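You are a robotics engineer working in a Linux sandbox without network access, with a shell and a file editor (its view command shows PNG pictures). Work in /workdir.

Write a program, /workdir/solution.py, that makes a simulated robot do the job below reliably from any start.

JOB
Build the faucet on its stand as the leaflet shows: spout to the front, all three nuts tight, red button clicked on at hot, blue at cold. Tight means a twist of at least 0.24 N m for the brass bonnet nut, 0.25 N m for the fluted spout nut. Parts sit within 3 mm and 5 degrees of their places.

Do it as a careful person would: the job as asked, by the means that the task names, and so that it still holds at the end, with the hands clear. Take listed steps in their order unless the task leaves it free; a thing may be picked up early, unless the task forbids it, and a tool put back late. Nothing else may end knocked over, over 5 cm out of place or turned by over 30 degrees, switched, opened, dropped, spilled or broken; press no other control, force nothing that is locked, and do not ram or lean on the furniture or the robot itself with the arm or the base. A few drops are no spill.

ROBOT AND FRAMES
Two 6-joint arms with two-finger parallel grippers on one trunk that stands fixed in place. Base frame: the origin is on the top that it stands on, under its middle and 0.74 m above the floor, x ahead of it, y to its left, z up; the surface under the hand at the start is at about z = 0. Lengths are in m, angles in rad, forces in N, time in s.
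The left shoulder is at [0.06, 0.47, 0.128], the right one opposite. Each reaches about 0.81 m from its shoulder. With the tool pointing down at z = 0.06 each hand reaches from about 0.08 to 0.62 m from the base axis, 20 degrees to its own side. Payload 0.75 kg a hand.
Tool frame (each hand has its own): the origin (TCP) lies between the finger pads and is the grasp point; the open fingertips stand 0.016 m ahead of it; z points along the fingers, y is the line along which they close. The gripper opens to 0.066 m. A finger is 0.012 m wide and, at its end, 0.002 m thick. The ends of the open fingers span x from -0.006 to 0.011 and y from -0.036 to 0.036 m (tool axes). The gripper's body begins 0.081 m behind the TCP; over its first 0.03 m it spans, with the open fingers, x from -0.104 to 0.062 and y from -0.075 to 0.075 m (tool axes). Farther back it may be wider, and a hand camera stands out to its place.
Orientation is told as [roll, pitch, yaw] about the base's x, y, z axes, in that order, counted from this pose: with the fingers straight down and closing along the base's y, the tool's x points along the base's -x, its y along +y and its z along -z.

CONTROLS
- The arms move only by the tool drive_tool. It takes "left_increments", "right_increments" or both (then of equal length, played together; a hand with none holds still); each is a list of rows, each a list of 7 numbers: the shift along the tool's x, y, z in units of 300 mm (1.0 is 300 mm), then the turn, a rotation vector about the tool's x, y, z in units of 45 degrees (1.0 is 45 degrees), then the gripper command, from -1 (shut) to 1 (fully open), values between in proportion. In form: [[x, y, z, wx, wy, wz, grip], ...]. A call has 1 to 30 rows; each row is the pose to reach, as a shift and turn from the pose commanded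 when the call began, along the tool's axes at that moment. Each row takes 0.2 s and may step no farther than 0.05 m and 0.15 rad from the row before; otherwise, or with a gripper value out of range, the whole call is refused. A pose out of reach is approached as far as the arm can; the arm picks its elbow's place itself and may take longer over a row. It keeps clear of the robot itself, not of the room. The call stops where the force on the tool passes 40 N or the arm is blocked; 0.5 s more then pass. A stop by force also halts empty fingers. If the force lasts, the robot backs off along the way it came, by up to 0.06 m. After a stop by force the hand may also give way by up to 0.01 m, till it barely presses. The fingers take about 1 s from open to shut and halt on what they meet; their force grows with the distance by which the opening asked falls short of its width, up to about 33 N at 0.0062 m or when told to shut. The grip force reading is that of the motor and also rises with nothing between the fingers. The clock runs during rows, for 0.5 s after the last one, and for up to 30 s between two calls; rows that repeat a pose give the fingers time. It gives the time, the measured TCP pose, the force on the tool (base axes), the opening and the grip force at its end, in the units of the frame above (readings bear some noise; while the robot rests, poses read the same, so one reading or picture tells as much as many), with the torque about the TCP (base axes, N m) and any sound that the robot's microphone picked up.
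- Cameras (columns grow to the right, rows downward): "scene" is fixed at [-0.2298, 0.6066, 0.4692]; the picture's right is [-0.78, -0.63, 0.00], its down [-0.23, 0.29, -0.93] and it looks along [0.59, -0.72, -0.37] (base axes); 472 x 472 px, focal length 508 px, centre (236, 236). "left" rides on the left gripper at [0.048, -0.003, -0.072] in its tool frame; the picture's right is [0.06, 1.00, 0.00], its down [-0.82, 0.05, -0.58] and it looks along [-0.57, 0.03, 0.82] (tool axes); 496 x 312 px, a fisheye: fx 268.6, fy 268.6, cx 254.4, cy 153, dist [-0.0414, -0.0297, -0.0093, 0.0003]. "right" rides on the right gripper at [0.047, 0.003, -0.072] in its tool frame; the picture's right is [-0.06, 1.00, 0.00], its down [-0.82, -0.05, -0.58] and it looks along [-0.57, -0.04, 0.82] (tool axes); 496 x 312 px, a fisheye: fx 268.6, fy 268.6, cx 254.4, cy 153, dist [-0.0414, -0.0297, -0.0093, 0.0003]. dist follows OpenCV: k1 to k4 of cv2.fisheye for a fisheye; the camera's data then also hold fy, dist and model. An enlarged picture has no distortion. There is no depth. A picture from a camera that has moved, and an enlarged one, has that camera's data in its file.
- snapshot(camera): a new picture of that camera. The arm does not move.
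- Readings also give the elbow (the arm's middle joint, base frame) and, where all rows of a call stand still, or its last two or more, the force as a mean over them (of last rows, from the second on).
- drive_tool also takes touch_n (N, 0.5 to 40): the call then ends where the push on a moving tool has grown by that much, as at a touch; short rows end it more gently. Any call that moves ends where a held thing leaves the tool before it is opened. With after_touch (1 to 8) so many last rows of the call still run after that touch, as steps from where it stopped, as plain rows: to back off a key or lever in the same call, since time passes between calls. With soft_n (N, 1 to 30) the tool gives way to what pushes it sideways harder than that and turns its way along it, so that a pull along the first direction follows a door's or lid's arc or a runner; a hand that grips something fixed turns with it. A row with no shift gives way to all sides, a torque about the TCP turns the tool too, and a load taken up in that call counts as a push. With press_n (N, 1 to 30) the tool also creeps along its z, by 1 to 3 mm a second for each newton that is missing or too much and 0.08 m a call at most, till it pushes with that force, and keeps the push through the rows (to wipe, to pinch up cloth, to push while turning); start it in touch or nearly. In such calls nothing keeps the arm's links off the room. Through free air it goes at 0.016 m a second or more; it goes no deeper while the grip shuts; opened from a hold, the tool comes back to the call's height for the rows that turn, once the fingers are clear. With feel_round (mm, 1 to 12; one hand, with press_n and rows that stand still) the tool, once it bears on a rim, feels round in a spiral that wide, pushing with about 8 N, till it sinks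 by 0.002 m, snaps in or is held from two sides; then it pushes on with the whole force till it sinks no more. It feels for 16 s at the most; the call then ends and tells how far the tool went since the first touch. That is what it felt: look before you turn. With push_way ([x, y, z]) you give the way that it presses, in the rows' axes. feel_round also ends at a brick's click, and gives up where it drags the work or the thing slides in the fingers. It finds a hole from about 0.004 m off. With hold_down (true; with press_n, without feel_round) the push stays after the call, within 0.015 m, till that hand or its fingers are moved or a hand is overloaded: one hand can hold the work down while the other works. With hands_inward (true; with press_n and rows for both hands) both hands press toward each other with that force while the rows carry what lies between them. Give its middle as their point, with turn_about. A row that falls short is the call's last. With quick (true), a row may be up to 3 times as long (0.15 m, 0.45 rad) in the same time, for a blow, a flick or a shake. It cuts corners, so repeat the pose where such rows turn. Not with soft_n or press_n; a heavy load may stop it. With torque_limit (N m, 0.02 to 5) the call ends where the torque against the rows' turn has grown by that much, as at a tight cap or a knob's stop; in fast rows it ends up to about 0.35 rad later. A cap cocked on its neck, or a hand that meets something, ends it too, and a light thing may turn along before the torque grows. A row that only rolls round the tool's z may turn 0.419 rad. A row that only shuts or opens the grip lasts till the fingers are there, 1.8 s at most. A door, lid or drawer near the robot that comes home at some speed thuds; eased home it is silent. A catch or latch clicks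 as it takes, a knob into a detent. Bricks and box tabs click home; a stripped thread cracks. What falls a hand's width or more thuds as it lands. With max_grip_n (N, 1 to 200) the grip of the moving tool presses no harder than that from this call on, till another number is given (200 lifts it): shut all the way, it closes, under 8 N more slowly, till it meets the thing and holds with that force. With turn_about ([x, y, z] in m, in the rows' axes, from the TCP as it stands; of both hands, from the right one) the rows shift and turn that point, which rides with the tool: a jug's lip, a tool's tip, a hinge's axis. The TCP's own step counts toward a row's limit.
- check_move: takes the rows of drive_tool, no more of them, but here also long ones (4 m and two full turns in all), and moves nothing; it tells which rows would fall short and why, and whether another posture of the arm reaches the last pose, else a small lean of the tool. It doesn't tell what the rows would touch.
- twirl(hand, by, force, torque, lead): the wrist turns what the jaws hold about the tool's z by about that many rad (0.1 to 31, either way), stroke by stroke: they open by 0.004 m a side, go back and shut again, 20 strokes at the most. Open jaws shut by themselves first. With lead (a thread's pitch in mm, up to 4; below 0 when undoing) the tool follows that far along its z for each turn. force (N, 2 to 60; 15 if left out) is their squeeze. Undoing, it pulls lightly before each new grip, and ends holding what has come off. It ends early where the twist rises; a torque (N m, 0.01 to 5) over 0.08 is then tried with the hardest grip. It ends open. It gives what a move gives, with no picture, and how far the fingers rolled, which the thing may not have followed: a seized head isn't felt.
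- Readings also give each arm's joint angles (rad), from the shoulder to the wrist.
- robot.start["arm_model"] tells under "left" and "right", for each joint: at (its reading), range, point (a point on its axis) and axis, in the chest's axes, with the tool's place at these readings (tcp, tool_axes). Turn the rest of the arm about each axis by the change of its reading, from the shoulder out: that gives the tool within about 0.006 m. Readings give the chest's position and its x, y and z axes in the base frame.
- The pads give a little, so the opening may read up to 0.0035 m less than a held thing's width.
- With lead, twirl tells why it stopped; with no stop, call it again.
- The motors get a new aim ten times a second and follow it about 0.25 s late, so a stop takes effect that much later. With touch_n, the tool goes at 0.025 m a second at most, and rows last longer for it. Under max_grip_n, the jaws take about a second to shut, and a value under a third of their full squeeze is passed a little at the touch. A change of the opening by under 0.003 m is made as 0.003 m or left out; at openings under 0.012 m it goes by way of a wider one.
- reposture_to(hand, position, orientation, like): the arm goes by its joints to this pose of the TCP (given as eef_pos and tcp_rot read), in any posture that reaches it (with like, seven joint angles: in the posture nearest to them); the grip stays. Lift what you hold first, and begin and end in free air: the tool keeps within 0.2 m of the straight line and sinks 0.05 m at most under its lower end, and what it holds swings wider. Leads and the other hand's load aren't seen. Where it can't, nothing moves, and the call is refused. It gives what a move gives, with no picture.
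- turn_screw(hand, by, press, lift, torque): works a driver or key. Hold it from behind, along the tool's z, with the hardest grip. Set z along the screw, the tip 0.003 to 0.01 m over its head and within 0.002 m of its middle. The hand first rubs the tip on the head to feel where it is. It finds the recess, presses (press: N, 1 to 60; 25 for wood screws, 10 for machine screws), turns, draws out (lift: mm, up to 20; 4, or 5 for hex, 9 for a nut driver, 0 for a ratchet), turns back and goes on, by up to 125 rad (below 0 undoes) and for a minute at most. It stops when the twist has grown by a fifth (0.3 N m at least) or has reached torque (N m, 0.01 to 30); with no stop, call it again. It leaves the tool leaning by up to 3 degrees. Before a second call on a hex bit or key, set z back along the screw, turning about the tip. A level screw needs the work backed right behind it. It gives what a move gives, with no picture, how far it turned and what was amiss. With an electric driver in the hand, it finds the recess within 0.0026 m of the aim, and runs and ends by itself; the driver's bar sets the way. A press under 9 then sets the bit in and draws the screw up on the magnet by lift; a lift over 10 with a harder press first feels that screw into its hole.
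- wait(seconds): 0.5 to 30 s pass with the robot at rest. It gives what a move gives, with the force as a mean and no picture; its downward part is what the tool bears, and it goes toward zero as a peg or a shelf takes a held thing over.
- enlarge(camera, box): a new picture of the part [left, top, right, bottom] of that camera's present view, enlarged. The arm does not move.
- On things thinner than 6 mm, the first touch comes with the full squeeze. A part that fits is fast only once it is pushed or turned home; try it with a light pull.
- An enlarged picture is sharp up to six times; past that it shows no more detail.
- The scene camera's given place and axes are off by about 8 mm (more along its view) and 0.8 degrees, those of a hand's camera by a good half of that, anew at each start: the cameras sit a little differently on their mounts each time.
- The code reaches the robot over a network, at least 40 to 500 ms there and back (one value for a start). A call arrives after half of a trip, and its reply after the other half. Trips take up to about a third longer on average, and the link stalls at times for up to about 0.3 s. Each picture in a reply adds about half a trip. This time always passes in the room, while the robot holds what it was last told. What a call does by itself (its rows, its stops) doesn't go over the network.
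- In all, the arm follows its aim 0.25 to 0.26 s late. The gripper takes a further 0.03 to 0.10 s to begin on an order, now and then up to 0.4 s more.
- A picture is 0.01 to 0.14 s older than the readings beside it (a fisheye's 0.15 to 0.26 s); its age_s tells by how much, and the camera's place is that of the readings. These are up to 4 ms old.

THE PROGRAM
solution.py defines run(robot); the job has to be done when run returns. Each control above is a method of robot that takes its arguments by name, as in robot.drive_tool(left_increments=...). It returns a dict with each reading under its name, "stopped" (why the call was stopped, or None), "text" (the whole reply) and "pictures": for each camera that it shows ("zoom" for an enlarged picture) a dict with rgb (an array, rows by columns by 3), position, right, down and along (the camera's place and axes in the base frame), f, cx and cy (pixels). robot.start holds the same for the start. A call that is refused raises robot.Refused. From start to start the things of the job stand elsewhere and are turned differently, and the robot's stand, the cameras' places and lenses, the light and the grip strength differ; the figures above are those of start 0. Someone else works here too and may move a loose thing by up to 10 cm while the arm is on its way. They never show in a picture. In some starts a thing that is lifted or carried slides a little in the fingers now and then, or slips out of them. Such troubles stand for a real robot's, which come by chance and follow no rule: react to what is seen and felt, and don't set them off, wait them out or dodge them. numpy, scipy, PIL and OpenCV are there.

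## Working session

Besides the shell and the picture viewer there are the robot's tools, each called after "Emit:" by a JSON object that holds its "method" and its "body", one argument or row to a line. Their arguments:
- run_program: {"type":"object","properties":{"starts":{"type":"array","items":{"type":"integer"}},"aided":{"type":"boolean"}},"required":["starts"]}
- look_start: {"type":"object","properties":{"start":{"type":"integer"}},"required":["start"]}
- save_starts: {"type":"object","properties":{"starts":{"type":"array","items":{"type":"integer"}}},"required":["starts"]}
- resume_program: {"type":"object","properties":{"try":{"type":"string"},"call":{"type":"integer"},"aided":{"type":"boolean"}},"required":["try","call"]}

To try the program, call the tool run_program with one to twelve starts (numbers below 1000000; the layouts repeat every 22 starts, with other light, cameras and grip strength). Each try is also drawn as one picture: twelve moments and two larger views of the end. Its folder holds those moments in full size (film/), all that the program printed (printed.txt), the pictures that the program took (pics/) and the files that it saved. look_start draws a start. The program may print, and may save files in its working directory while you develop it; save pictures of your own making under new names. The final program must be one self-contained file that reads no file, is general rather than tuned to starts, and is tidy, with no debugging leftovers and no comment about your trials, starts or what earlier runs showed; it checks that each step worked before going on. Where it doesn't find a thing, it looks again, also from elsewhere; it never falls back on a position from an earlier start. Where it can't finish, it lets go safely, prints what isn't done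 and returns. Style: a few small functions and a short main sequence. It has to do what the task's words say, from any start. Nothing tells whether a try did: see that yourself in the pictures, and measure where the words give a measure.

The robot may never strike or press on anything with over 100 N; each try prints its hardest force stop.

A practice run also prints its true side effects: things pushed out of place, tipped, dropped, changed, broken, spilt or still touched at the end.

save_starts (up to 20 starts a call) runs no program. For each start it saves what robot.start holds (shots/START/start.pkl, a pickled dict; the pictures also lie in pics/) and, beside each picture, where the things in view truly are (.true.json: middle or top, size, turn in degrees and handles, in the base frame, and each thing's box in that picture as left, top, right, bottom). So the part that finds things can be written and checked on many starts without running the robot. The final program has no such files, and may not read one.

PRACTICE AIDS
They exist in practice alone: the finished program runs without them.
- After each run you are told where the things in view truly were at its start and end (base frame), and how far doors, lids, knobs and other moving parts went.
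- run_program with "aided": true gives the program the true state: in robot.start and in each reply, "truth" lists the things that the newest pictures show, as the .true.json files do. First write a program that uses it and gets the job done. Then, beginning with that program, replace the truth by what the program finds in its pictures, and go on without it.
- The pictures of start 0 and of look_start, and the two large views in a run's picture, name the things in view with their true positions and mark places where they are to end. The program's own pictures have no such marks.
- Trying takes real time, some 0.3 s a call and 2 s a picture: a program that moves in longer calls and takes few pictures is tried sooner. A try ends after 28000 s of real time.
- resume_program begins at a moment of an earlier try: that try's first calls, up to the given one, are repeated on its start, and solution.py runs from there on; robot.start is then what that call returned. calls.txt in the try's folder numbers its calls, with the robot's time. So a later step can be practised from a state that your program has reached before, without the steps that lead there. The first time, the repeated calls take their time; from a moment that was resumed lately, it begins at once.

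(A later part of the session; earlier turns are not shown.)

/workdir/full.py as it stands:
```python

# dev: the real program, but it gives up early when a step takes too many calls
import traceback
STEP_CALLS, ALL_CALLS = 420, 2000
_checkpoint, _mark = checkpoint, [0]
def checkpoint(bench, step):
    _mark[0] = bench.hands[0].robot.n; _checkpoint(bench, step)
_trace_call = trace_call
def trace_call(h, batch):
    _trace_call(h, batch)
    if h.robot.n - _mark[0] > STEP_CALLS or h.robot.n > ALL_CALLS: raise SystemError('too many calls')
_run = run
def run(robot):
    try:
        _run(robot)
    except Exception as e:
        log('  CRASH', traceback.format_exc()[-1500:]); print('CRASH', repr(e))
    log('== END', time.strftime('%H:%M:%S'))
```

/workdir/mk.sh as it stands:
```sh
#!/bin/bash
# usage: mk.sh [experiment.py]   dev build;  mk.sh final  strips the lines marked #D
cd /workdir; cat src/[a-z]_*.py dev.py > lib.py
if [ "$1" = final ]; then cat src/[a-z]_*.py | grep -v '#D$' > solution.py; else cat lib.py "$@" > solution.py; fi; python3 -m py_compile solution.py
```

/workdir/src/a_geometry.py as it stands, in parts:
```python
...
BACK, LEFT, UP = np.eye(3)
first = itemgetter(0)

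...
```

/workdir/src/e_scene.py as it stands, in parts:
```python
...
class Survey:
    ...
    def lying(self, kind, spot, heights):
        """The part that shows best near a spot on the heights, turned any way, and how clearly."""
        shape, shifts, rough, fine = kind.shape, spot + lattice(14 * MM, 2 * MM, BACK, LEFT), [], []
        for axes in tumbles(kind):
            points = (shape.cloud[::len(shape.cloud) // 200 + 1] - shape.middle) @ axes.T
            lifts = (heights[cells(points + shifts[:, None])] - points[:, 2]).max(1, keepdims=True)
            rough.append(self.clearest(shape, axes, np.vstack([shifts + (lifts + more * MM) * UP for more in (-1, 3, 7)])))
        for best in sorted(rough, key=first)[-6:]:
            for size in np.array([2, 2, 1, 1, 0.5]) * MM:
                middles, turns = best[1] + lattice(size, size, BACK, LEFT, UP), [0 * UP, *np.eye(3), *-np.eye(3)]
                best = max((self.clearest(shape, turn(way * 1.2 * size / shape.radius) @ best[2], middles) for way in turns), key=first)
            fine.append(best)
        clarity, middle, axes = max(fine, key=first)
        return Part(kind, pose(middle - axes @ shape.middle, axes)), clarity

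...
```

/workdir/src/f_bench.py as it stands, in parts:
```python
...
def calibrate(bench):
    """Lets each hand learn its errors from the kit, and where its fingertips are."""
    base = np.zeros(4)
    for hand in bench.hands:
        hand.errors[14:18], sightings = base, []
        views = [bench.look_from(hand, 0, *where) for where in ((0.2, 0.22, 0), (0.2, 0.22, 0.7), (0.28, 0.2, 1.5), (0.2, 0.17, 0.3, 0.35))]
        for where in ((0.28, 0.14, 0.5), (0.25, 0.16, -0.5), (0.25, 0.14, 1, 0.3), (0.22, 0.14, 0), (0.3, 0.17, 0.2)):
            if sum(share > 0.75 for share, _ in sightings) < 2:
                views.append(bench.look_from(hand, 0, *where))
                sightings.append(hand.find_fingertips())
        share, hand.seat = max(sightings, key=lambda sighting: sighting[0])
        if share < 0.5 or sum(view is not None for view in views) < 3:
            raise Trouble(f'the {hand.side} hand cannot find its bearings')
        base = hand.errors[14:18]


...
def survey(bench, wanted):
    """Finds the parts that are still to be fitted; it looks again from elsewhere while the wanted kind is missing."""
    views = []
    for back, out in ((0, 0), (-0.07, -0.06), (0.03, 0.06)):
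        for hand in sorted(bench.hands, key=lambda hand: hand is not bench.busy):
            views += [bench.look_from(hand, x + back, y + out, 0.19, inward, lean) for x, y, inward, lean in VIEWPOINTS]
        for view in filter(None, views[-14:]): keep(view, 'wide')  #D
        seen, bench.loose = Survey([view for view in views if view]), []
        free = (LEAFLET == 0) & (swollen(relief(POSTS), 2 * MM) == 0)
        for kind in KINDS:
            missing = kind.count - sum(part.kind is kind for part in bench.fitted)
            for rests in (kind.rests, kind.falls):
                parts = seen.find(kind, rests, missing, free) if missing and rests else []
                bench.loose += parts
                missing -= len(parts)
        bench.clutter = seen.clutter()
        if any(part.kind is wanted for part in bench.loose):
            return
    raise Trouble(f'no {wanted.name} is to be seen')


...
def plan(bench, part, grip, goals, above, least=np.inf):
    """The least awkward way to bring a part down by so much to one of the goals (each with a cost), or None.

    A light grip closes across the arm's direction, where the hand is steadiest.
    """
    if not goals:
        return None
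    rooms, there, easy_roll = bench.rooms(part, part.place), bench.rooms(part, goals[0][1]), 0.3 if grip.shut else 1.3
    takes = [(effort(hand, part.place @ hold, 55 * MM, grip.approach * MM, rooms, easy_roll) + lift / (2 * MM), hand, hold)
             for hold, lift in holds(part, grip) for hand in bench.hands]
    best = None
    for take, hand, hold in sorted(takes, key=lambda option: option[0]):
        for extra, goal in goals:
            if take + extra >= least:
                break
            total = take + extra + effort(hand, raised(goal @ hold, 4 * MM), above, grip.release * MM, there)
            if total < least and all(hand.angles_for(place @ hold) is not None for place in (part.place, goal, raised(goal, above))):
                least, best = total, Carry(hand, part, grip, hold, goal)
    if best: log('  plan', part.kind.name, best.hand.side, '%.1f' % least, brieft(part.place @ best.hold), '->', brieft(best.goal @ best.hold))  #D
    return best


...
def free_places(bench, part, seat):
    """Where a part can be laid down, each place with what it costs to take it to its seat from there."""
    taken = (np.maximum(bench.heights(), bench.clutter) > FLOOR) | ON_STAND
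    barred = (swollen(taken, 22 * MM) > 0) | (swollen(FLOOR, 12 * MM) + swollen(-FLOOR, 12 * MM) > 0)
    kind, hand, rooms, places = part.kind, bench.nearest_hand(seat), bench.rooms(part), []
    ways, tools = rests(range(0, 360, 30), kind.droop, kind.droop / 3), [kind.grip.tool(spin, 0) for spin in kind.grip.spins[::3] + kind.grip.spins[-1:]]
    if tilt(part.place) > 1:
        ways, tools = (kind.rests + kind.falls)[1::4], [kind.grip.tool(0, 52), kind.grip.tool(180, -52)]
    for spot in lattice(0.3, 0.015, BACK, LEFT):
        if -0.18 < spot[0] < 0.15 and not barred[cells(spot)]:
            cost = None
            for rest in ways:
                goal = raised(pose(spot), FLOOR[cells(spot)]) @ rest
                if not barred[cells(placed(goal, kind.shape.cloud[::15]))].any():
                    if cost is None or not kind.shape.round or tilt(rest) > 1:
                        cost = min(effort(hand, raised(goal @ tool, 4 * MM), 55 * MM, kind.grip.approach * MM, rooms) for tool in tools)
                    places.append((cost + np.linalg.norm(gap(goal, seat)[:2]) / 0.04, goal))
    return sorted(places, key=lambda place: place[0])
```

```bash
cd /workdir && sed -i 's/^first = itemgetter(0)/FIRST = itemgetter(0)/' src/a_geometry.py && sed -i 's/key=first/key=FIRST/g' src/e_scene.py && sed -i 's/key=lambda option: option\[0\])/key=FIRST)/; s/key=lambda place: place\[0\])/key=FIRST)/; s/key=lambda sighting: sighting\[0\])/key=FIRST)/' src/*.py && sed -i 's/for rests in (kind.rests, kind.falls):/for rests in (kind.rests,):/; s/(kind.rests + kind.falls)/kind.rests/' src/f_bench.py && ./mk.sh full.py && (python3 t43.py 58 59 60 61 62 63 > /tmp/a.txt 2>&1 & python3 t43.py 64 66 67 68 69 70 > /tmp/b.txt 2>&1; wait); cat /tmp/a.txt /tmp/b.txt
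```

```text
58 bonnet nut [0, 0] 13s v0.45 c0.49 ok t0; v0.17 c0.27 x[-30 -55 84] t106; v0.15 c0.24 x[-54 149 68] t111
58 spout nut [] 6s v0.35 c0.28 x[-33 167 30] t26; v0.35 c0.45 x[23 178 37] t143; v0.27 c0.34 x[2 91 80] t90
58 dome [0, 0] 18s v0.41 c0.52 ok t2; v0.20 c0.41 x[-5 97 77] t102; v0.18 c0.33 x[-3 -51 73] t93
58 handle [46, 0] 29s v0.20 c0.14 BAD(e29 t46/84) t84; v0.18 c0.25 x[-20 66 89] t96; v0.18 c0.14 x[7 190 32] t91
58 blue button [] 3s v0.27 c0.48 x[-20 -81 63] t0
58 gasket [0, 0] 2s v0.37 c0.59 ok t2
58 cartridge [48, 0] 16s v0.29 c0.27 x[-20 -65 61] t94; v0.24 c0.23 x[22 175 45] t40; v0.23 c0.41 ok t48
59 bonnet nut [180, 0] 13s v0.40 c0.42 ok t179; v0.14 c0.41 x[-133 -34  27] t129; v0.13 c0.30 x[-9 -53 69] t89
59 spout nut [] 6s v0.49 c0.45 x[-133 -43  31] t127; v0.27 c0.31 x[22 -41 71] t1; v0.27 c0.23 x[ 6 -238  24] t123
59 handle [13, 0] 27s v0.32 c0.30 x[-138 -39  15] t47; v0.24 c0.35 ok t2; v0.19 c0.19 x[20 -42 78] t75
59 blue button [] 3s v0.29 c0.63 x[-76 -50 18] t8
59 gasket [0, 40] 2s v0.30 c0.52 ok t39
60 bonnet nut [0, 0] 14s v0.50 c0.49 ok t3; v0.26 c0.31 x[154 -143  21] t97; v0.22 c0.31 x[2 -88 66] t92
60 spout nut [] 6s v0.45 c0.42 x[100 -164  24] t11; v0.40 c0.35 x[151 -145  25] t131; v0.36 c0.38 x[-8 -103  65] t11
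60 handle [180, 0] 26s v0.25 c0.25 x[-28 -96 88] t93; v0.24 c0.16 x[97 -165  33] t53; v0.22 c0.23 x[166 -156  21] t42
60 gasket [0, 0] 3s v0.30 c0.58 ok t5
60 cartridge [0, 81] 16s v0.46 c0.40 ok t80; v0.35 c0.27 x[98 -152  24] t126; v0.34 c0.34 x[-1 -80 62] t97
61 bonnet nut [24, 0] 16s v0.47 c0.43 ok t25; v0.17 c0.24 x[3 90 79] t80; v0.15 c0.25 x[-27 -84 87] t111
61 spout nut [] 7s v0.63 c0.44 x[-1 -230  19] t174; v0.40 c0.40 x[-6 115 65] t152; v0.33 c0.31 x[-1 -98 82] t71
61 dome [0, 180] 20s v0.54 c0.56 ok t178; v0.30 c0.36 x[-1 109 73] t5; v0.26 c0.36 x[-8 -97 68] t9
61 handle [0, 180] 34s v0.47 c0.14 x[13 -230  45] t95; v0.25 c0.17 x[6 93 83] t79; v0.23 c0.23 x[9 -82 78] t91
61 red button [0] 3s v0.48 c0.67 BAD(e5 t0/148) t148
61 gasket [60, 0] 3s v0.29 c0.55 ok t3
61 cartridge [4, 0] 17s v0.27 c0.25 x[-7 -82 65] t92; v0.25 c0.40 ok t6; v0.20 c0.20 x[-7 -233  42] t14
61 seal ring [143, 0] 5s v0.25 c0.33 BAD(e25 t143/80) t80; v0.15 c0.41 x[56 -55 44] t66; v0.14 c0.35 x[-13 -36 70] t96
62 bonnet nut [0, 0] 15s v0.40 c0.48 ok t6; v0.25 c0.32 x[-103 -51  15] t129; v0.17 c0.27 x[-29 -54 83] t108
62 spout nut [] 7s v0.59 c0.37 x[12 233 36] t173; v0.55 c0.40 x[-99 -66 32] t132; v0.28 c0.57 x[83 -46 34] t5
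62 dome [90, 0] 17s v0.45 c0.36 BAD(e4 t90/16) t16; v0.44 c0.33 x[-97 -72 27] t141; v0.21 c0.38 x[-4 -95 78] t98
62 handle [12, 0] 28s v0.38 c0.23 x[-100 -67  22] t64; v0.37 c0.14 x[23 248 46] t86; v0.19 c0.21 x[16 -56 74] t79
62 blue button [] 2s v0.28 c0.60 x[-40 -63 48] t8
62 gasket [37, 0] 5s v0.02 c0.41 BAD(e29 t37/34) t34; v0.01 c0.49 x[64 -7 26] t75; v0.00 c0.51 x[63 -100  26] t74
63 spout nut [] 8s v0.54 c0.42 x[20 191 42] t140; v0.44 c0.22 x[-19 -168  34] t89; v0.31 c0.39 x[33 -50 74] t100
63 dome [180, 0] 18s v0.44 c0.57 ok t180; v0.29 c0.27 x[-19 -176  46] t125; v0.23 c0.35 x[-5 -59 75] t101
63 handle [0, 0] 32s v0.38 c0.15 x[31 177 32] t68; v0.22 c0.21 x[ 8 -159  39] t72; v0.22 c0.36 ok t2
63 blue button [] 2s v0.28 c0.47 x[-163 -56  1] t147
63 gasket [0, 180] 2s v0.41 c0.62 ok t0
63 cartridge [0, 81] 15s v0.44 c0.38 ok t80; v0.25 c0.24 x[-36 -51 58] t100; v0.22 c0.32 x[-1 -92 69] t109
64 bonnet nut [0, 180] 15s v0.40 c0.45 ok t178; v0.20 c0.32 x[-31 -96 81] t111; v0.18 c0.31 x[-1 111 69] t94
64 spout nut [] 7s v0.56 c0.28 x[76 -230  39] t106; v0.40 c0.39 x[-6 116 67] t153; v0.35 c0.29 x[-36 190 22] t142
64 dome [0, 90] 21s v0.47 c0.32 ok t92; v0.31 c0.40 x[-5 97 76] t101; v0.25 c0.22 x[-37 185 35] t16
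64 handle [31, 0] 29s v0.40 c0.13 x[84 -230  38] t89; v0.26 c0.23 x[-27 101 83] t83; v0.22 c0.21 x[-22 -99 75] t91
64 red button [0] 3s v0.26 c0.38 BAD(e9 t0/146) t146
64 gasket [0, 0] 2s v0.31 c0.59 ok t1
64 cartridge [1, 0] 15s v0.33 c0.31 x[4 -83 62] t102; v0.29 c0.21 x[-18 82 82] t59; v0.23 c0.30 x[-2 -88 66] t106
66 bonnet nut [0, 90] 13s v0.45 c0.46 ok t91; v0.23 c0.27 x[-56 -148  70] t69; v0.14 c0.26 x[0 -88 75] t104
66 spout nut [] 6s v0.41 c0.27 x[-38 193 21] t162; v0.37 c0.21 x[-71 -154  29] t82; v0.28 c0.27 x[-2 -85 77] t123
66 dome [0, 0] 17s v0.35 c0.48 ok t2; v0.24 c0.25 x[-60 -143  86] t72; v0.23 c0.35 x[-4 -86 74] t99
66 handle [123, 0] 27s v0.22 c0.23 BAD(e1 t123/60) t60; v0.21 c0.19 x[11 -72 73] t67; v0.18 c0.20 x[-60 -147  59] t68
66 blue button [] 2s v0.06 c0.45 x[-239 -109  17] t6
66 gasket [0, 0] 3s v0.34 c0.51 ok t7
66 cartridge [9, 65] 14s v0.41 c0.39 ok t61; v0.23 c0.29 x[-2 -81 64] t93; v0.20 c0.31 x[-4 81 61] t98
67 bonnet nut [24, 0] 16s v0.52 c0.40 ok t23; v0.15 c0.31 x[2 -89 66] t91; v0.15 c0.27 x[86 -153  18] t170
67 spout nut [] 8s v0.55 c0.40 x[90 -147  23] t6; v0.48 c0.43 x[22 230 41] t157; v0.37 c0.23 x[17 -192  25] t125
67 dome [180, 0] 18s v0.37 c0.51 ok t179; v0.37 c0.31 x[95 -154  32] t20; v0.27 c0.41 x[-5 -94 74] t101
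67 handle [13, 68] 35s v0.32 c0.14 x[14 240 40] t93; v0.29 c0.16 x[94 -142  28] t46; v0.23 c0.22 x[-18 -73 75] t97
67 blue button [] 3s v0.50 c0.54 x[-98 -72  9] t139
67 gasket [0, 141] 2s v0.10 c0.35 BAD(e22 t141/67) t67
67 cartridge [56, 0] 17s v0.35 c0.33 x[90 -136  25] t126; v0.27 c0.35 x[4 -83 61] t102; v0.25 c0.31 x[-5 84 63] t99
68 bonnet nut [0, 90] 18s v0.47 c0.46 ok t93; v0.24 c0.30 x[70 -206  36] t79; v0.18 c0.39 x[-117 -29  22] t54
68 spout nut [] 7s v0.66 c0.39 x[74 -214  39] t170; v0.55 c0.42 x[-118 -30  30] t146; v0.36 c0.35 x[149 -127  27] t11
68 dome [0, 90] 18s v0.53 c0.32 BAD(e8 t90/31) t31; v0.45 c0.41 x[-118 -27  21] t17; v0.27 c0.40 x[-5 -98 74] t99
68 handle [0, 0] 34s v0.45 c0.16 x[73 -204  37] t75; v0.39 c0.31 x[-119 -30  23] t54; v0.23 c0.23 x[-21 -85 76] t94
68 red button [180] 3s v0.33 c0.60 BAD(e1 t180/166) t166
68 gasket [180, 0] 2s v0.11 c0.38 ok t8
69 bonnet nut [0, 0] 16s v0.44 c0.44 BAD(e2 t0/11) t11; v0.19 c0.33 x[-28 -120  86] t82; v0.13 c0.24 x[ 2 -104  83] t8
69 spout nut [] 7s v0.46 c0.33 x[ 2 -100  80] t5; v0.32 c0.27 x[-25 -122  88] t91; v0.25 c0.34 x[-8 101 64] t12
69 dome [0, 0] 18s v0.36 c0.36 ok t2; v0.17 c0.38 x[-6 96 76] t101; v0.14 c0.28 x[-5 -180  33] t113
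69 handle [8, 180] 32s v0.31 c0.22 x[16 -93 89] t83; v0.15 c0.23 x[-27 99 82] t81; v0.11 c0.35 BAD(e1 t180/0) t0
69 red button [0] 3s v0.36 c0.53 BAD(e5 t0/151) t151
69 gasket [0, 59] 2s v0.19 c0.43 ok t57
69 cartridge [0, 20] 16s v0.38 c0.42 ok t17; v0.22 c0.23 x[-21 -60 93] t154; v0.20 c0.27 x[9 -95 88] t114
70 bonnet nut [0, 0] 14s v0.44 c0.48 ok t1; v0.15 c0.24 x[-35 193 24] t83; v0.14 c0.26 x[3 -69 85] t101
70 spout nut [] 6s v0.36 c0.50 x[25 176 35] t150; v0.34 c0.24 x[-108  58  10] t158; v0.31 c0.29 x[4 -66 75] t92
70 dome [0, 0] 12s v0.41 c0.52 ok t2; v0.24 c0.28 x[-85 32 34] t111; v0.23 c0.36 x[-3 -61 73] t91
70 handle [160, 0] 25s v0.20 c0.29 BAD(e1 t160/17) t17; v0.20 c0.24 x[22 -91 77] t92; v0.17 c0.15 x[32 175 43] t64
70 gasket [0, 0] 2s v0.35 c0.69 ok t1
70 cartridge [101, 0] 14s v0.26 c0.38 ok t98; v0.25 c0.24 x[22 180 53] t39; v0.21 c0.33 x[-3 83 60] t106
```

```bash
cd /workdir; wc src/*; cat src/a_* src/b_*
```

```text
  294  1710 13119 src/a_geometry.py
  172  1399 10118 src/b_shapes.py
  337  2230 18270 src/c_hand.py
  105   789  5481 src/d_parts.py
  202  1487 11627 src/e_scene.py
  228  1502 11521 src/f_bench.py
  287  1712 13099 src/g_skills.py
  216  1194  9581 src/h_steps.py
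 1841 12023 92816 total
"""Builds the faucet on its stand with two arms, guided by the hand cameras and by touch."""
from contextlib import suppress
from dataclasses import dataclass, replace
from functools import lru_cache
from operator import itemgetter

import cv2
import numpy as np
from scipy.ndimage import gaussian_filter, gaussian_filter1d
from scipy.optimize import linprog
from scipy.spatial.transform import Rotation

cv2.setNumThreads(1)
MM, DEGREE = 0.001, np.pi / 180
BACK, LEFT, UP = np.eye(3)
FIRST = itemgetter(0)


class Trouble(Exception):
    """A step did not work out."""


# ---------------------------------------------------------------- poses

def turn(vector):
    return cv2.Rodrigues(np.asarray(vector, float))[0]


def pose(position=(0, 0, 0), rotation=np.eye(3)):
    matrix = np.eye(4)
    matrix[:3, :3], matrix[:3, 3] = rotation, position
    return matrix


def nudged(matrix, step):
    """The pose shifted by step[:3] and turned by step[3:] about its own origin."""
    return pose(matrix[:3, 3] + step[:3], turn(step[3:]) @ matrix[:3, :3])


def gap(a, b):
    """The step that nudges pose a into pose b."""
    return np.r_[b[:3, 3] - a[:3, 3], Rotation.from_matrix(b[:3, :3] @ a[:3, :3].T).as_rotvec()]


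def raised(matrix, height):
    return pose(matrix[:3, 3] + height * UP, matrix[:3, :3])


def placed(matrix, points):
    return points @ matrix[:3, :3].T + matrix[:3, 3]


def pointing(yaw, lean=0.0):
    """Tool axes with the camera facing along yaw and the fingers leaning out that way."""
    return turn(yaw * UP) @ turn([0, -lean, 0]) @ np.diag([-1.0, 1.0, -1.0])


def upright(x, y, z, yaw=0.0):
    return pose((x, y, z), turn(yaw * UP))


def bearing(vector):
    return np.arctan2(vector[1], vector[0])


def wrapped(angle, period=2 * np.pi):
    return (angle + period / 2) % period - period / 2


def tilt(matrix):
    """The angle between a pose's z axis and the vertical."""
    return np.arccos(np.clip(matrix[2, 2], -1, 1))


def lattice(reach, step, *axes):
    """Shifts along the axes, up to reach either way."""
    ticks = np.arange(-round(reach / step), round(reach / step) + 1) * step
    return np.stack(np.meshgrid(*[ticks] * len(axes)), -1).reshape(-1, len(axes)) @ np.array(axes, float)


def invert(matrix):
    return pose(-matrix[:3, 3] @ matrix[:3, :3], matrix[:3, :3].T)


def spread(*deviations):
    """A covariance from standard deviations."""
    return np.diag(np.hstack(deviations) ** 2.0)


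def unit(vectors):
    return vectors / (np.linalg.norm(vectors, axis=-1, keepdims=True) + 1e-12)


def slopes(function, size, step=1e-5):
    """Value and Jacobian of a vector function at zero."""
    value = function(np.zeros(size))
    return value, np.stack([(function(e * step) - value) / step for e in np.eye(size)], -1)


# ---------------------------------------------------------------- pictures

def camera_pose(picture):
    axes = np.array([picture['right'], picture['down'], picture['along']]).T
    return pose(picture['position'], Rotation.from_matrix(axes).as_matrix())


class View:
    """An undistorted picture with its camera's pose in the kit's frame."""

    def __init__(self, picture, camera, fingers=()):
        self.rgb = picture['rgb']
        self.f, self.centre = picture['f'], np.array([picture['cx'], picture['cy']]) - 0.5
        self.camera, self.grains = camera, {}
        self.clear = np.zeros(self.rgb.shape[:2], np.uint8)
        self.clear[3:-3, 3:-3] = 1
        for corners in fingers:
            hull = cv2.convexHull(self.pixels(corners, np.eye(4)).round().astype(np.int32))
            cv2.fillConvexPoly(self.clear, hull, 0)

    @property
    def eye(self):
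        return self.camera[:3, 3]

    def pixels(self, points, camera=None):
        camera = self.camera if camera is None else camera
        local = (points - camera[:3, 3]) @ camera[:3, :3]
        return np.clip(self.centre + self.f * local[..., :2] / np.maximum(local[..., 2:], 1e-4), -2e4, 2e4)

    def colours(self, pixels):
        return cv2.remap(np.float32(self.rgb), pixels.astype(np.float32), None, cv2.INTER_LINEAR, borderMode=cv2.BORDER_REPLICATE)

    def shows(self, pixels):
        x, y = np.clip(pixels.round().astype(int), 0, np.array(self.clear.shape[::-1]) - 1).T
        return self.clear[y, x].T > 0

    def trace(self, points, along, camera=None):
        """An outline's pixels and its normals there."""
        at = self.pixels(points, camera)
        run = unit(self.pixels(points + 1e-5 * along, camera) - at)
        return at, run[..., ::-1] * [-1, 1]

    def smooth(self):
        return cv2.GaussianBlur(np.float32(self.rgb), None, 0.7)

    def grain(self, blur):
        """How clearly an edge runs through each pixel, as a vector at twice its normal's angle, and whether the pixel is clear.

        To save memory, these are bytes, with 128 for 0 and 255 for 1.
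        """
        if blur not in self.grains:
            dx, dy = (cv2.Sobel(self.smooth(), -1, *order, scale=1 / 8) for order in ((1, 0), (0, 1)))
            grain = np.dstack([(dx * dx - dy * dy).sum(2), 2 * (dx * dy).sum(2)]) * self.clear[..., None]
            grain /= (dx * dx + dy * dy).sum(2, keepdims=True) + 40
            self.grains[blur] = np.uint8(np.dstack([cv2.GaussianBlur(grain, None, blur), self.clear]) * 127 + 128.5)
        return self.grains[blur]

    def agreement(self, points, along, shifts, slack):
        """For each shift of an outline: how much of it runs along edges (within about slack), and how much is in view."""
        middle, axes = shifts.mean(0), self.camera[:3, :3]
        _, normal = self.trace(points + middle, along)
        a, b = (shifts @ axes).astype(np.float32), ((points - self.eye) @ axes).astype(np.float32)
        scale = np.float32(self.f) / np.maximum(a[:, 2:] + b[:, 2], np.float32(MM))
        x, y = ((a[:, k:k + 1] + b[:, k]) * scale + np.float32(self.centre[k]) for k in (0, 1))
        blur = max(0.6, round(2 * slack * float(np.median(scale[0]))) / 2)
        weights = np.zeros((len(points), 3, 2), np.float32)
        weights[:, 0, 0], weights[:, 1, 0], weights[:, 2, 1] = normal[:, 0] ** 2 - normal[:, 1] ** 2, 2 * normal.prod(1), 1
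        grain = cv2.remap(self.grain(blur), x, y, cv2.INTER_LINEAR, borderValue=(128, 128, 128)) - np.float32(128)
        return (grain.reshape(len(shifts), -1) @ weights.reshape(-1, 2)).T / (127 * len(points))

    def edges(self, at, normal, tint, reach):
        """How far along each normal the strongest edge lies, and its strength.

        An outline runs anticlockwise round what it bounds; tint weighs the colours so that this is
        the brighter side, or is zero where any change of colour will do.
        """
        offsets = np.arange(-np.ceil(reach.max()) - 2, np.ceil(reach.max()) + 2.1, 0.5)
        across = at[:, None] + offsets[:, None] * normal[:, None]
        change = -2 * gaussian_filter1d(self.colours(across), 1.6, axis=1, order=1)
        score = np.where(tint.any(1)[:, None], (change * tint[:, None]).sum(2), np.linalg.norm(change, axis=2))
        peaks = (score >= np.roll(score, 1, 1)) & (score > np.roll(score, -1, 1)) & (abs(offsets) <= reach[:, None])
        merit = np.where(peaks & self.shows(across), score * np.exp(-(offsets / reach[:, None]) ** 2), 0)
        best, rows = np.clip(merit.argmax(1), 1, len(offsets) - 2), np.arange(len(at))
        before, peak, after = (score[rows, best + k] for k in (-1, 0, 1))
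        offset = offsets[best] + np.clip(0.25 * (before - after) / np.minimum(before - 2 * peak + after, -1e-6), -0.5, 0.5)
        return offset, np.where(merit[rows, best] > 0, peak, 0)


def fit(view, outline, camera_at, doubt, farthest=45, bent=lambda points, step: points):
    """Lays an outline onto the view's edges.

    camera_at(step) is the camera's pose in the outline's frame, bent(points, step) tells where the outline's points then lie,
    and doubt is the covariance of step.
    Gives the step, the information that the edges hold about it, and the share of them that fit.
    """
    prior, step = np.linalg.inv(doubt), np.zeros(len(doubt))
    for narrowing in (1, 1, 0.6, 0.35, 0.2, 0.1, 0.05, 0):
        camera = camera_at(step)
        lines = outline(camera[:3, 3])
        seen = view.shows(view.pixels(lines[0], camera))
        if seen.sum() < 15:
            return 0 * step, 0 * doubt, 0.0
        points, along, tint = (column[seen] for column in lines)
        at, normal = view.trace(bent(points, step), along, camera)
        _, jacobian = slopes(lambda more: (view.pixels(bent(points, step + more), camera_at(step + more)) * normal).sum(1), len(step))
        reach = 2 + np.minimum(3 * np.sqrt(((jacobian @ doubt) * jacobian).sum(1)), farthest) * narrowing
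        offset, strength = view.edges(at, normal, tint, reach)
        more = 0 * step
        for _ in range(8):
            trust = 3 * (strength > 7) / (1 + (3 * (jacobian @ more - offset) / reach) ** 2) ** 2
            information = (jacobian.T * trust) @ jacobian
            more = np.linalg.solve(information + prior, (jacobian.T * trust) @ offset - prior @ step)
        step = step + more
    return step, information, np.mean((strength > 7) & (abs(offset) < 0.8))


def segments(corners, spacing):
    """Points and direction along each stretch of a broken line."""
    for a, b in zip(corners, corners[1:]):
        count = int(np.linalg.norm(b - a) / spacing) + 1
        yield a + (np.arange(count)[:, None] + 0.5) / count * (b - a), unit(b - a)


def joined(lines):
    """Points, directions and tints of several lines as one outline."""
    return [np.vstack([np.broadcast_to(line[k], line[0].shape) for line in lines]).astype(float) for k in range(3)]


# ---------------------------------------------------------------- the board and the stand
# The kit's frame: origin on the bench under the middle of the stand, x to the back, y toward HOT.
# The stand may slide a little on the board; the frame goes with the stand.

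BOARD_TOP, STAND_TOP = 12 * MM, 42.5 * MM
BOARD = np.array([-87.4, 177.3, -350, 350]) * MM
STAND = np.array([-55.05, 55.05, -150.1, 150.1]) * MM
HOT, MIDDLE, COLD = 101.6 * MM, 0.0, -101.6 * MM
STAND_BEVEL = 2.5 * MM
LABELS = ((np.array([-51.7, -33.3, 76.5, 126.8]) * MM, STAND_TOP, (1, -1, 0)),
          (np.array([-51.7, -33.3, -126.8, -76.5]) * MM, STAND_TOP, (-1, 0, 1)),
          (np.array([-87.3, -63.5, -325.5, -205.2]) * MM, BOARD_TOP, (-0.3, 0.3, 1)))


def sides(rectangle, height):
    """Points, direction and outward normal of each side of a level rectangle."""
    x0, x1, y0, y1 = rectangle
    corners = np.c_[[x0, x1, x1, x0, x0], [y0, y0, y1, y1, y0], [height] * 5]
    return [(points, along, np.cross(along, UP)) for points, along in segments(corners, 4 * MM)]


def kit_outline(eye):
    """The edges of board, stand and labels as seen from the eye: points, directions and tints."""
    lines = []
    for points, along, out in sides(BOARD, BOARD_TOP):
        lines.append((points * [1, 1, (eye - points[0]) @ out < 0], along, (1, 0, -1)))
    for points, along, out in sides(STAND, STAND_TOP):
        beyond, above = (eye - points[0]) @ out, eye[2] - STAND_TOP
        if beyond < 0:
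            lines.append((points + STAND_BEVEL * (unit(out * above - UP * beyond) - out - UP), along, (-1, 0, 1)))
    lines += [(points, along, tint) for rectangle, height, tint in LABELS for points, along, _ in sides(rectangle, height)]
    return joined(lines)


def slid(x, y, yaw):
    return upright(x, y, 0, yaw)


def with_board_slid(points, slide):
    return np.where(points[:, 2:] < 2 * BOARD_TOP, placed(slid(*slide), points), points)


def overhead(view, xs, ys, height):
    """The picture laid out on a level plane, and where it shows that plane."""
    pixels = view.pixels(np.stack(np.broadcast_arrays(xs[:, None], ys[None], height), -1))
    return view.colours(pixels), view.shows(pixels)


def find_kit(view):
    """The kit's rough pose in the frame of the view's camera pose, by the look of the stand; or None."""
    cell = 4 * MM
    xs, ys = np.arange(0, 0.7, cell), np.arange(-0.5, 0.5, cell)
    rgb, shown = overhead(view, xs, ys, STAND_TOP)
    chroma = np.dstack([rgb[..., 0] - rgb[..., 2], rgb[..., 0] - rgb[..., 1]]) / (rgb.sum(2, keepdims=True) + 30)
    chroma = (chroma * shown[..., None]).astype(np.float32)
    grid = np.stack(np.meshgrid(*[np.arange(-45, 46) * cell] * 2, indexing='ij'), -1)
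    best = (0.45, None)
    for yaw in np.radians(np.arange(-180, 180, 4)):
        x, y = (grid @ turn(yaw * UP)[:2, :2]).transpose(2, 0, 1)
        pattern = np.zeros((*x.shape, 2), np.float32)
        for (x0, x1, y0, y1), colour in ((BOARD * 2, (-0.15, -0.08)), (BOARD, (0.2, 0.08)), (STAND, (0, 0)),
                                         (LABELS[0][0], (0.3, 0.3)), (LABELS[1][0], (-0.3, -0.1))):
            pattern[(x0 < x) & (x < x1) & (y0 < y) & (y < y1)] = colour
        _, score, _, (column, row) = cv2.minMaxLoc(cv2.matchTemplate(chroma, pattern, cv2.TM_CCOEFF_NORMED))
        if score > best[0]:
            best = (score, pose((xs[row + 45], ys[column + 45], 0), turn(yaw * UP)))
    return best[1]


# ---------------------------------------------------------------- the parts' shapes

def circle(radius, height, count=6):
    angles = np.arange(count) * 2 * np.pi / count
    return np.c_[radius * np.cos(angles), radius * np.sin(angles), np.full(count, height)]


class Solid:
    """A solid of revolution. Its profile (r, z in mm) runs outward, up, and back in; frame places its axis.

    Smooth corners of the profile show only against the background, plain ones not at all.
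    """

    def __init__(self, *profile, frame=np.eye(4), smooth=(), plain=()):
        self.profile, self.frame, self.smooth, self.plain = np.array(profile) * MM, frame, smooth, plain
        self.normals = unit(np.roll(self.profile, -1, 0) - self.profile)[:, ::-1] * [1, -1]
        self.section = np.zeros((400, 200), np.uint8)
        cv2.fillPoly(self.section, [(np.array(profile) * 4).round().astype(np.int32) + [0, 1]], 1)
        self.section[:, 1:] = cv2.erode(self.section, np.ones((3, 3), np.uint8))[:, 1:]

    def holds(self, points):
        x, y, z = np.moveaxis(placed(invert(self.frame), points) * (4 / MM), -1, 0)
        return self.section[np.clip(z + 1.5, 0, 399).astype(int), np.minimum(np.hypot(x, y) + 0.5, 199).astype(int)] > 0

    def skin(self):
        """Points all over its surface."""
        profile = np.vstack([self.profile, *(points for points, _ in segments(self.profile, 3 * MM))])
        return placed(self.frame, np.vstack([circle(r, z, int(r / (0.4 * MM)) + 1) for r, z in profile]))

    def lines(self, eye, spacing):
        """Its rims and flanks as seen from the eye."""
        eye = placed(invert(self.frame), eye)
        distance, lines = max(np.hypot(*eye[:2]), MM), []
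        for k, (r, z) in enumerate(self.profile):
            if r == 0 or k in self.plain:
                continue
            out = circle(1, 0, int(2 * np.pi * r / spacing))
            before, after = (nr * (out @ eye - r) + nz * (eye[2] - z) > 0 for nr, nz in self.normals[[k - 1, k]])
            out = out[(before != after) | (before & (k not in self.smooth))]
            lines.append((out * r + z * UP, np.cross(UP, out)))
            (nr, nz), (r1, z1) = self.normals[k], self.profile[(k + 1) % len(self.profile)]
            cosine = (r - nz * (eye[2] - z) / nr) / distance if nr > 0.05 else 1
            for angle in (bearing(eye) + sign * np.arccos(cosine) for sign in (1, -1) if abs(cosine) < 1):
                out = np.array([np.cos(angle), np.sin(angle), 0])
                lines += segments([out * r + z * UP, out * r1 + z1 * UP], spacing)
        return [(placed(self.frame, points), along @ self.frame[:3, :3].T, 0) for points, along in lines]


class Shape:
    """Solids, broken lines and unseen bulk (mm), with the origin in the middle of the part's foot."""

    def __init__(self, *solids, wires=(), bulk=()):
        self.solids, self.wires = solids, [np.array(wire) * MM for wire in wires]
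        self.cloud = np.vstack([*(solid.skin() for solid in solids), *self.wires, np.reshape(bulk, (-1, 3)) * MM])
        self.size = np.linalg.norm(self.cloud, axis=1).max()
        self.middle = self.cloud.mean(0)
        self.radius = np.linalg.norm(self.cloud - self.middle, axis=1).max()
        self.round = len(solids) == 1 and not wires

    def outline(self, eye, spacing=1.2 * MM):
        lines = [(points, along, 0) for wire in self.wires for points, along in segments(wire, spacing)]
        lines = joined(lines + [line for solid in self.solids for line in solid.lines(eye, spacing)])
        rays = lines[0][:, None] + unit(eye - lines[0])[:, None] * np.geomspace(0.7 * MM, 60 * MM, 24)[:, None]
        hidden = np.any([solid.holds(rays).any(1) for solid in self.solids], 0)
        return [column[~hidden] for column in lines]


def match(view, shape, place, shifts, turns, slack=0.5 * MM):
    """The shape's pose that suits the view best, within the shifts and turns from place, and how clearly it shows there."""
    def clarity(at, shifts):
        points, along, _ = shape.outline(placed(invert(at), view.eye))
        agreeing, seen = view.agreement(placed(at, points), along @ at[:3, :3].T, shifts, slack)
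        return agreeing / np.maximum(seen, 0.3)

    scores = np.array([clarity(nudged(place, np.r_[0, 0, 0, vector]), shifts) - 0.05 * np.linalg.norm(vector) for vector in turns])
    scores -= 0.06 * np.linalg.norm(shifts, axis=1) / abs(shifts).max()
    best_turn, best_shift = np.unravel_index(scores.argmax(), scores.shape)
    place = nudged(place, np.r_[shifts[best_shift], turns[best_turn]])
    pixels = view.f * slack / np.linalg.norm(place[:3, 3] - view.eye)
    doubt = spread([0.01 * MM] * 3, [0.02 if shape.size > 0.1 else 1e-4] * 3)
    doubt[:3, :3] += shifts.T @ shifts / len(shifts)
    doubt[3:, 3:] += turns.T @ turns / len(turns)
    step, _, _ = fit(view, shape.outline, lambda more: invert(nudged(place, more)) @ view.camera, doubt, farthest=2 * pixels + 1)
    place = nudged(place, step)
    return place, clarity(place, np.zeros((1, 3)))[0]


@lru_cache(None)
def rough_outline(shape, direction):
    return shape.outline(0.25 * unit(np.array(direction)), 2.2 * MM)[:2]


def hexagon(flats, height):
    return circle(flats / np.sqrt(3), height)[np.arange(7) % 6]


def arm_of_cross(k):
    frame = pose(11 * MM * UP, turn(k * np.pi / 2 * UP) @ turn([0, np.pi / 2, 0]))
    return Solid((0, 9), (4, 10), (3.5, 19), (6, 25), (6, 28), (3.5, 31), (0, 31), frame=frame, smooth=range(7))


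def rod(start, end, radius):
    """A round rod between two points (x, z)."""
    run = np.subtract(end, start)
    frame = pose(np.insert(start, 1, 0) * MM, turn([0, np.arctan2(*run), 0]))
    return Solid((0, 0), (radius, 0), (radius, np.hypot(*run)), (0, np.hypot(*run)), frame=frame, smooth=[1], plain=[2])


def hole_of_plate(y):
    return Solid((13.7, 11.5), (20, 11.5), (20, 14), (13.7, 14), frame=pose((0, y, 0)), plain=(0, 1, 2))


PLATE = Shape(*map(hole_of_plate, (HOT, MIDDLE, COLD)),
              bulk=[(x, y, z) for x in range(-28, 29, 2) for y in range(-130, 131, 2) for z in (0, 14) if np.hypot(x, max(abs(y) - 102, 0)) <= 28])
SIDE_POST = Shape(Solid((0, 0), (13, 0), (13, 28.5), (12, 31.5), (9.7, 31.5), (9.7, 2), (0, 2), smooth=[2]))
MIDDLE_POST = Shape(Solid((0, 0), (13, 0), (13, 73.7), (12, 76.7), (7.4, 76.7), (7.4, 52), (0, 52), smooth=[2]))
CARTRIDGE = Shape(Solid((0, 0), (9, 0), (9, 23), (12, 23), (12, 27), (4, 27), (4, 67), (3, 70), (0, 70), smooth=[6]))
GASKET = Shape(Solid((4.6, 0), (12.5, 0), (12.5, 2.5), (4.6, 2.5)))
BONNET = Shape(Solid((13, 0), (16, 0), (16, 20), (14.4, 22), (4.7, 22), (4.7, 18.5), (13, 18.5), plain=(1, 2, 3, 6)),
               wires=[hexagon(32, 0), hexagon(32, 20), hexagon(29.2, 22), *zip(hexagon(32, 0)[1:], hexagon(32, 20)[1:])])
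DOME = Shape(Solid((23.5, 0), (26.3, 0), (26.3, 2), (24.2, 4), (23.8, 24), (22.7, 30), (19.5, 34.2), (15, 36.5), (4.9, 38),
                   (4.9, 33), (16, 33), (21, 26), smooth=(4, 5, 6, 7), plain=(9, 10, 11)))
HANDLE = Shape(Solid((4.3, 0), (10.5, 0), (10.5, 18), (8.8, 20), (4.3, 20)), *map(arm_of_cross, range(4)))
RING = Shape(Solid((13.65, 0), (18.6, 0), (19.4, 0.8), (19.4, 3.2), (18.6, 4), (13.65, 4), smooth=(2, 3), plain=(1, 4)))
DIVERTER = Shape(Solid((0, 0), (6.5, 0), (6.5, 9), (4, 9), (4, 18), (6.5, 18), (6.5, 35), (5.5, 36), (0, 36), smooth=[6]))
CAP = Shape(Solid((0, 0), (19.1, 0), (19.1, 20), (17.9, 23.3), (11, 28), (0, 29), smooth=(2, 4)))
BUTTON = Shape(Solid((0, 0), (10.4, 0), (10.4, 9.2), (9.8, 11.6), (0, 13.8), smooth=[2]))
HUB = Solid((13.7, 0), (20, 0), (20, 40), (18, 42), (13.7, 42), plain=[0])
SPOUT = Shape(HUB, rod((19, 20), (48, 22), 7.8), rod((48, 22), (132, 62), 7.8), rod((132, 62), (150, 61), 7.8), rod((160, 28), (160, 46), 10))

RING_SHIFTS = np.vstack([lattice(7 * MM, MM, BACK, LEFT) + height * MM * UP for height in range(-9, 7, 3)])
RING_TILTS = np.vstack([circle(0, 0, 1), circle(0.22, 0, 8), circle(0.45, 0, 12), circle(0.66, 0, 16)])
# A ring may hang on the top of the middle post. For each tilt: how far out and how high its middle then is.
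RING_HANGS = [pose((out * way + height * UP) * MM, turn(angle * DEGREE * np.cross(UP, way))) @ pose(-2 * MM * UP)
              for angle, out, height in ((22, 0.5, 116.5), (31, 1.5, 116.5), (40, 3.4, 117), (48, 5, 119), (56, 6.8, 118.5),
                                         (66, 9, 117.5), (77, 11.5, 115))
              for way in circle(1, 0, 20)]


def fit_ring(view, place):
    """A ring's pose close to place, and the share of its outline that fits; the fingers may have squeezed it oval."""
    across = unit(view.camera[:3, 0] @ place[:3, :3] * [1, 1, 0])
    oval = np.diag([1, 1, 0]) - 2 * np.outer(across, across)
    step, _, share = fit(view, RING.outline, lambda more: invert(nudged(place, more[:6])) @ view.camera,
                         spread([1.5 * MM] * 3, 0.08, 0.08, 1e-4, 0.02), 15, lambda points, more: points + more[6] * points @ oval)
    return nudged(place, step[:6]), share


def match_ring(view, place):
    """The same for a ring that may have shifted farther, or hang cocked."""
    best = fit_ring(view, place)
    for vector in RING_TILTS:
        if best[1] < 0.7:
            start = nudged(upright(*place[:3, 3], bearing(place[:, 0])), np.r_[0, 0, 0, vector])
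            start, _ = match(view, RING, start, RING_SHIFTS, np.zeros((1, 3)), 0.7 * MM)
            best = max(best, fit_ring(view, start), key=lambda sighting: sighting[1])
    return best


def match_hanging_ring(view):
    """The pose of a ring that hangs on the top of the middle post, or None; seen edge-on, it cannot be told."""
    best, least = None, 0.47
    for start in RING_HANGS:
        if unit(view.eye - start[:3, 3]) @ start[:3, 2] > 0.3:
            place, _ = match(view, RING, start, lattice(2 * MM, MM, BACK, LEFT, UP), np.zeros((1, 3)), 0.7 * MM)
            place, share = fit_ring(view, place)
            shift, swing = np.linalg.norm(gap(start, place).reshape(2, 3), axis=1)
            if share > least and shift < 3.5 * MM and swing < 0.2 and tilt(place) > 16 * DEGREE:
                best, least = place, share
    return best
```

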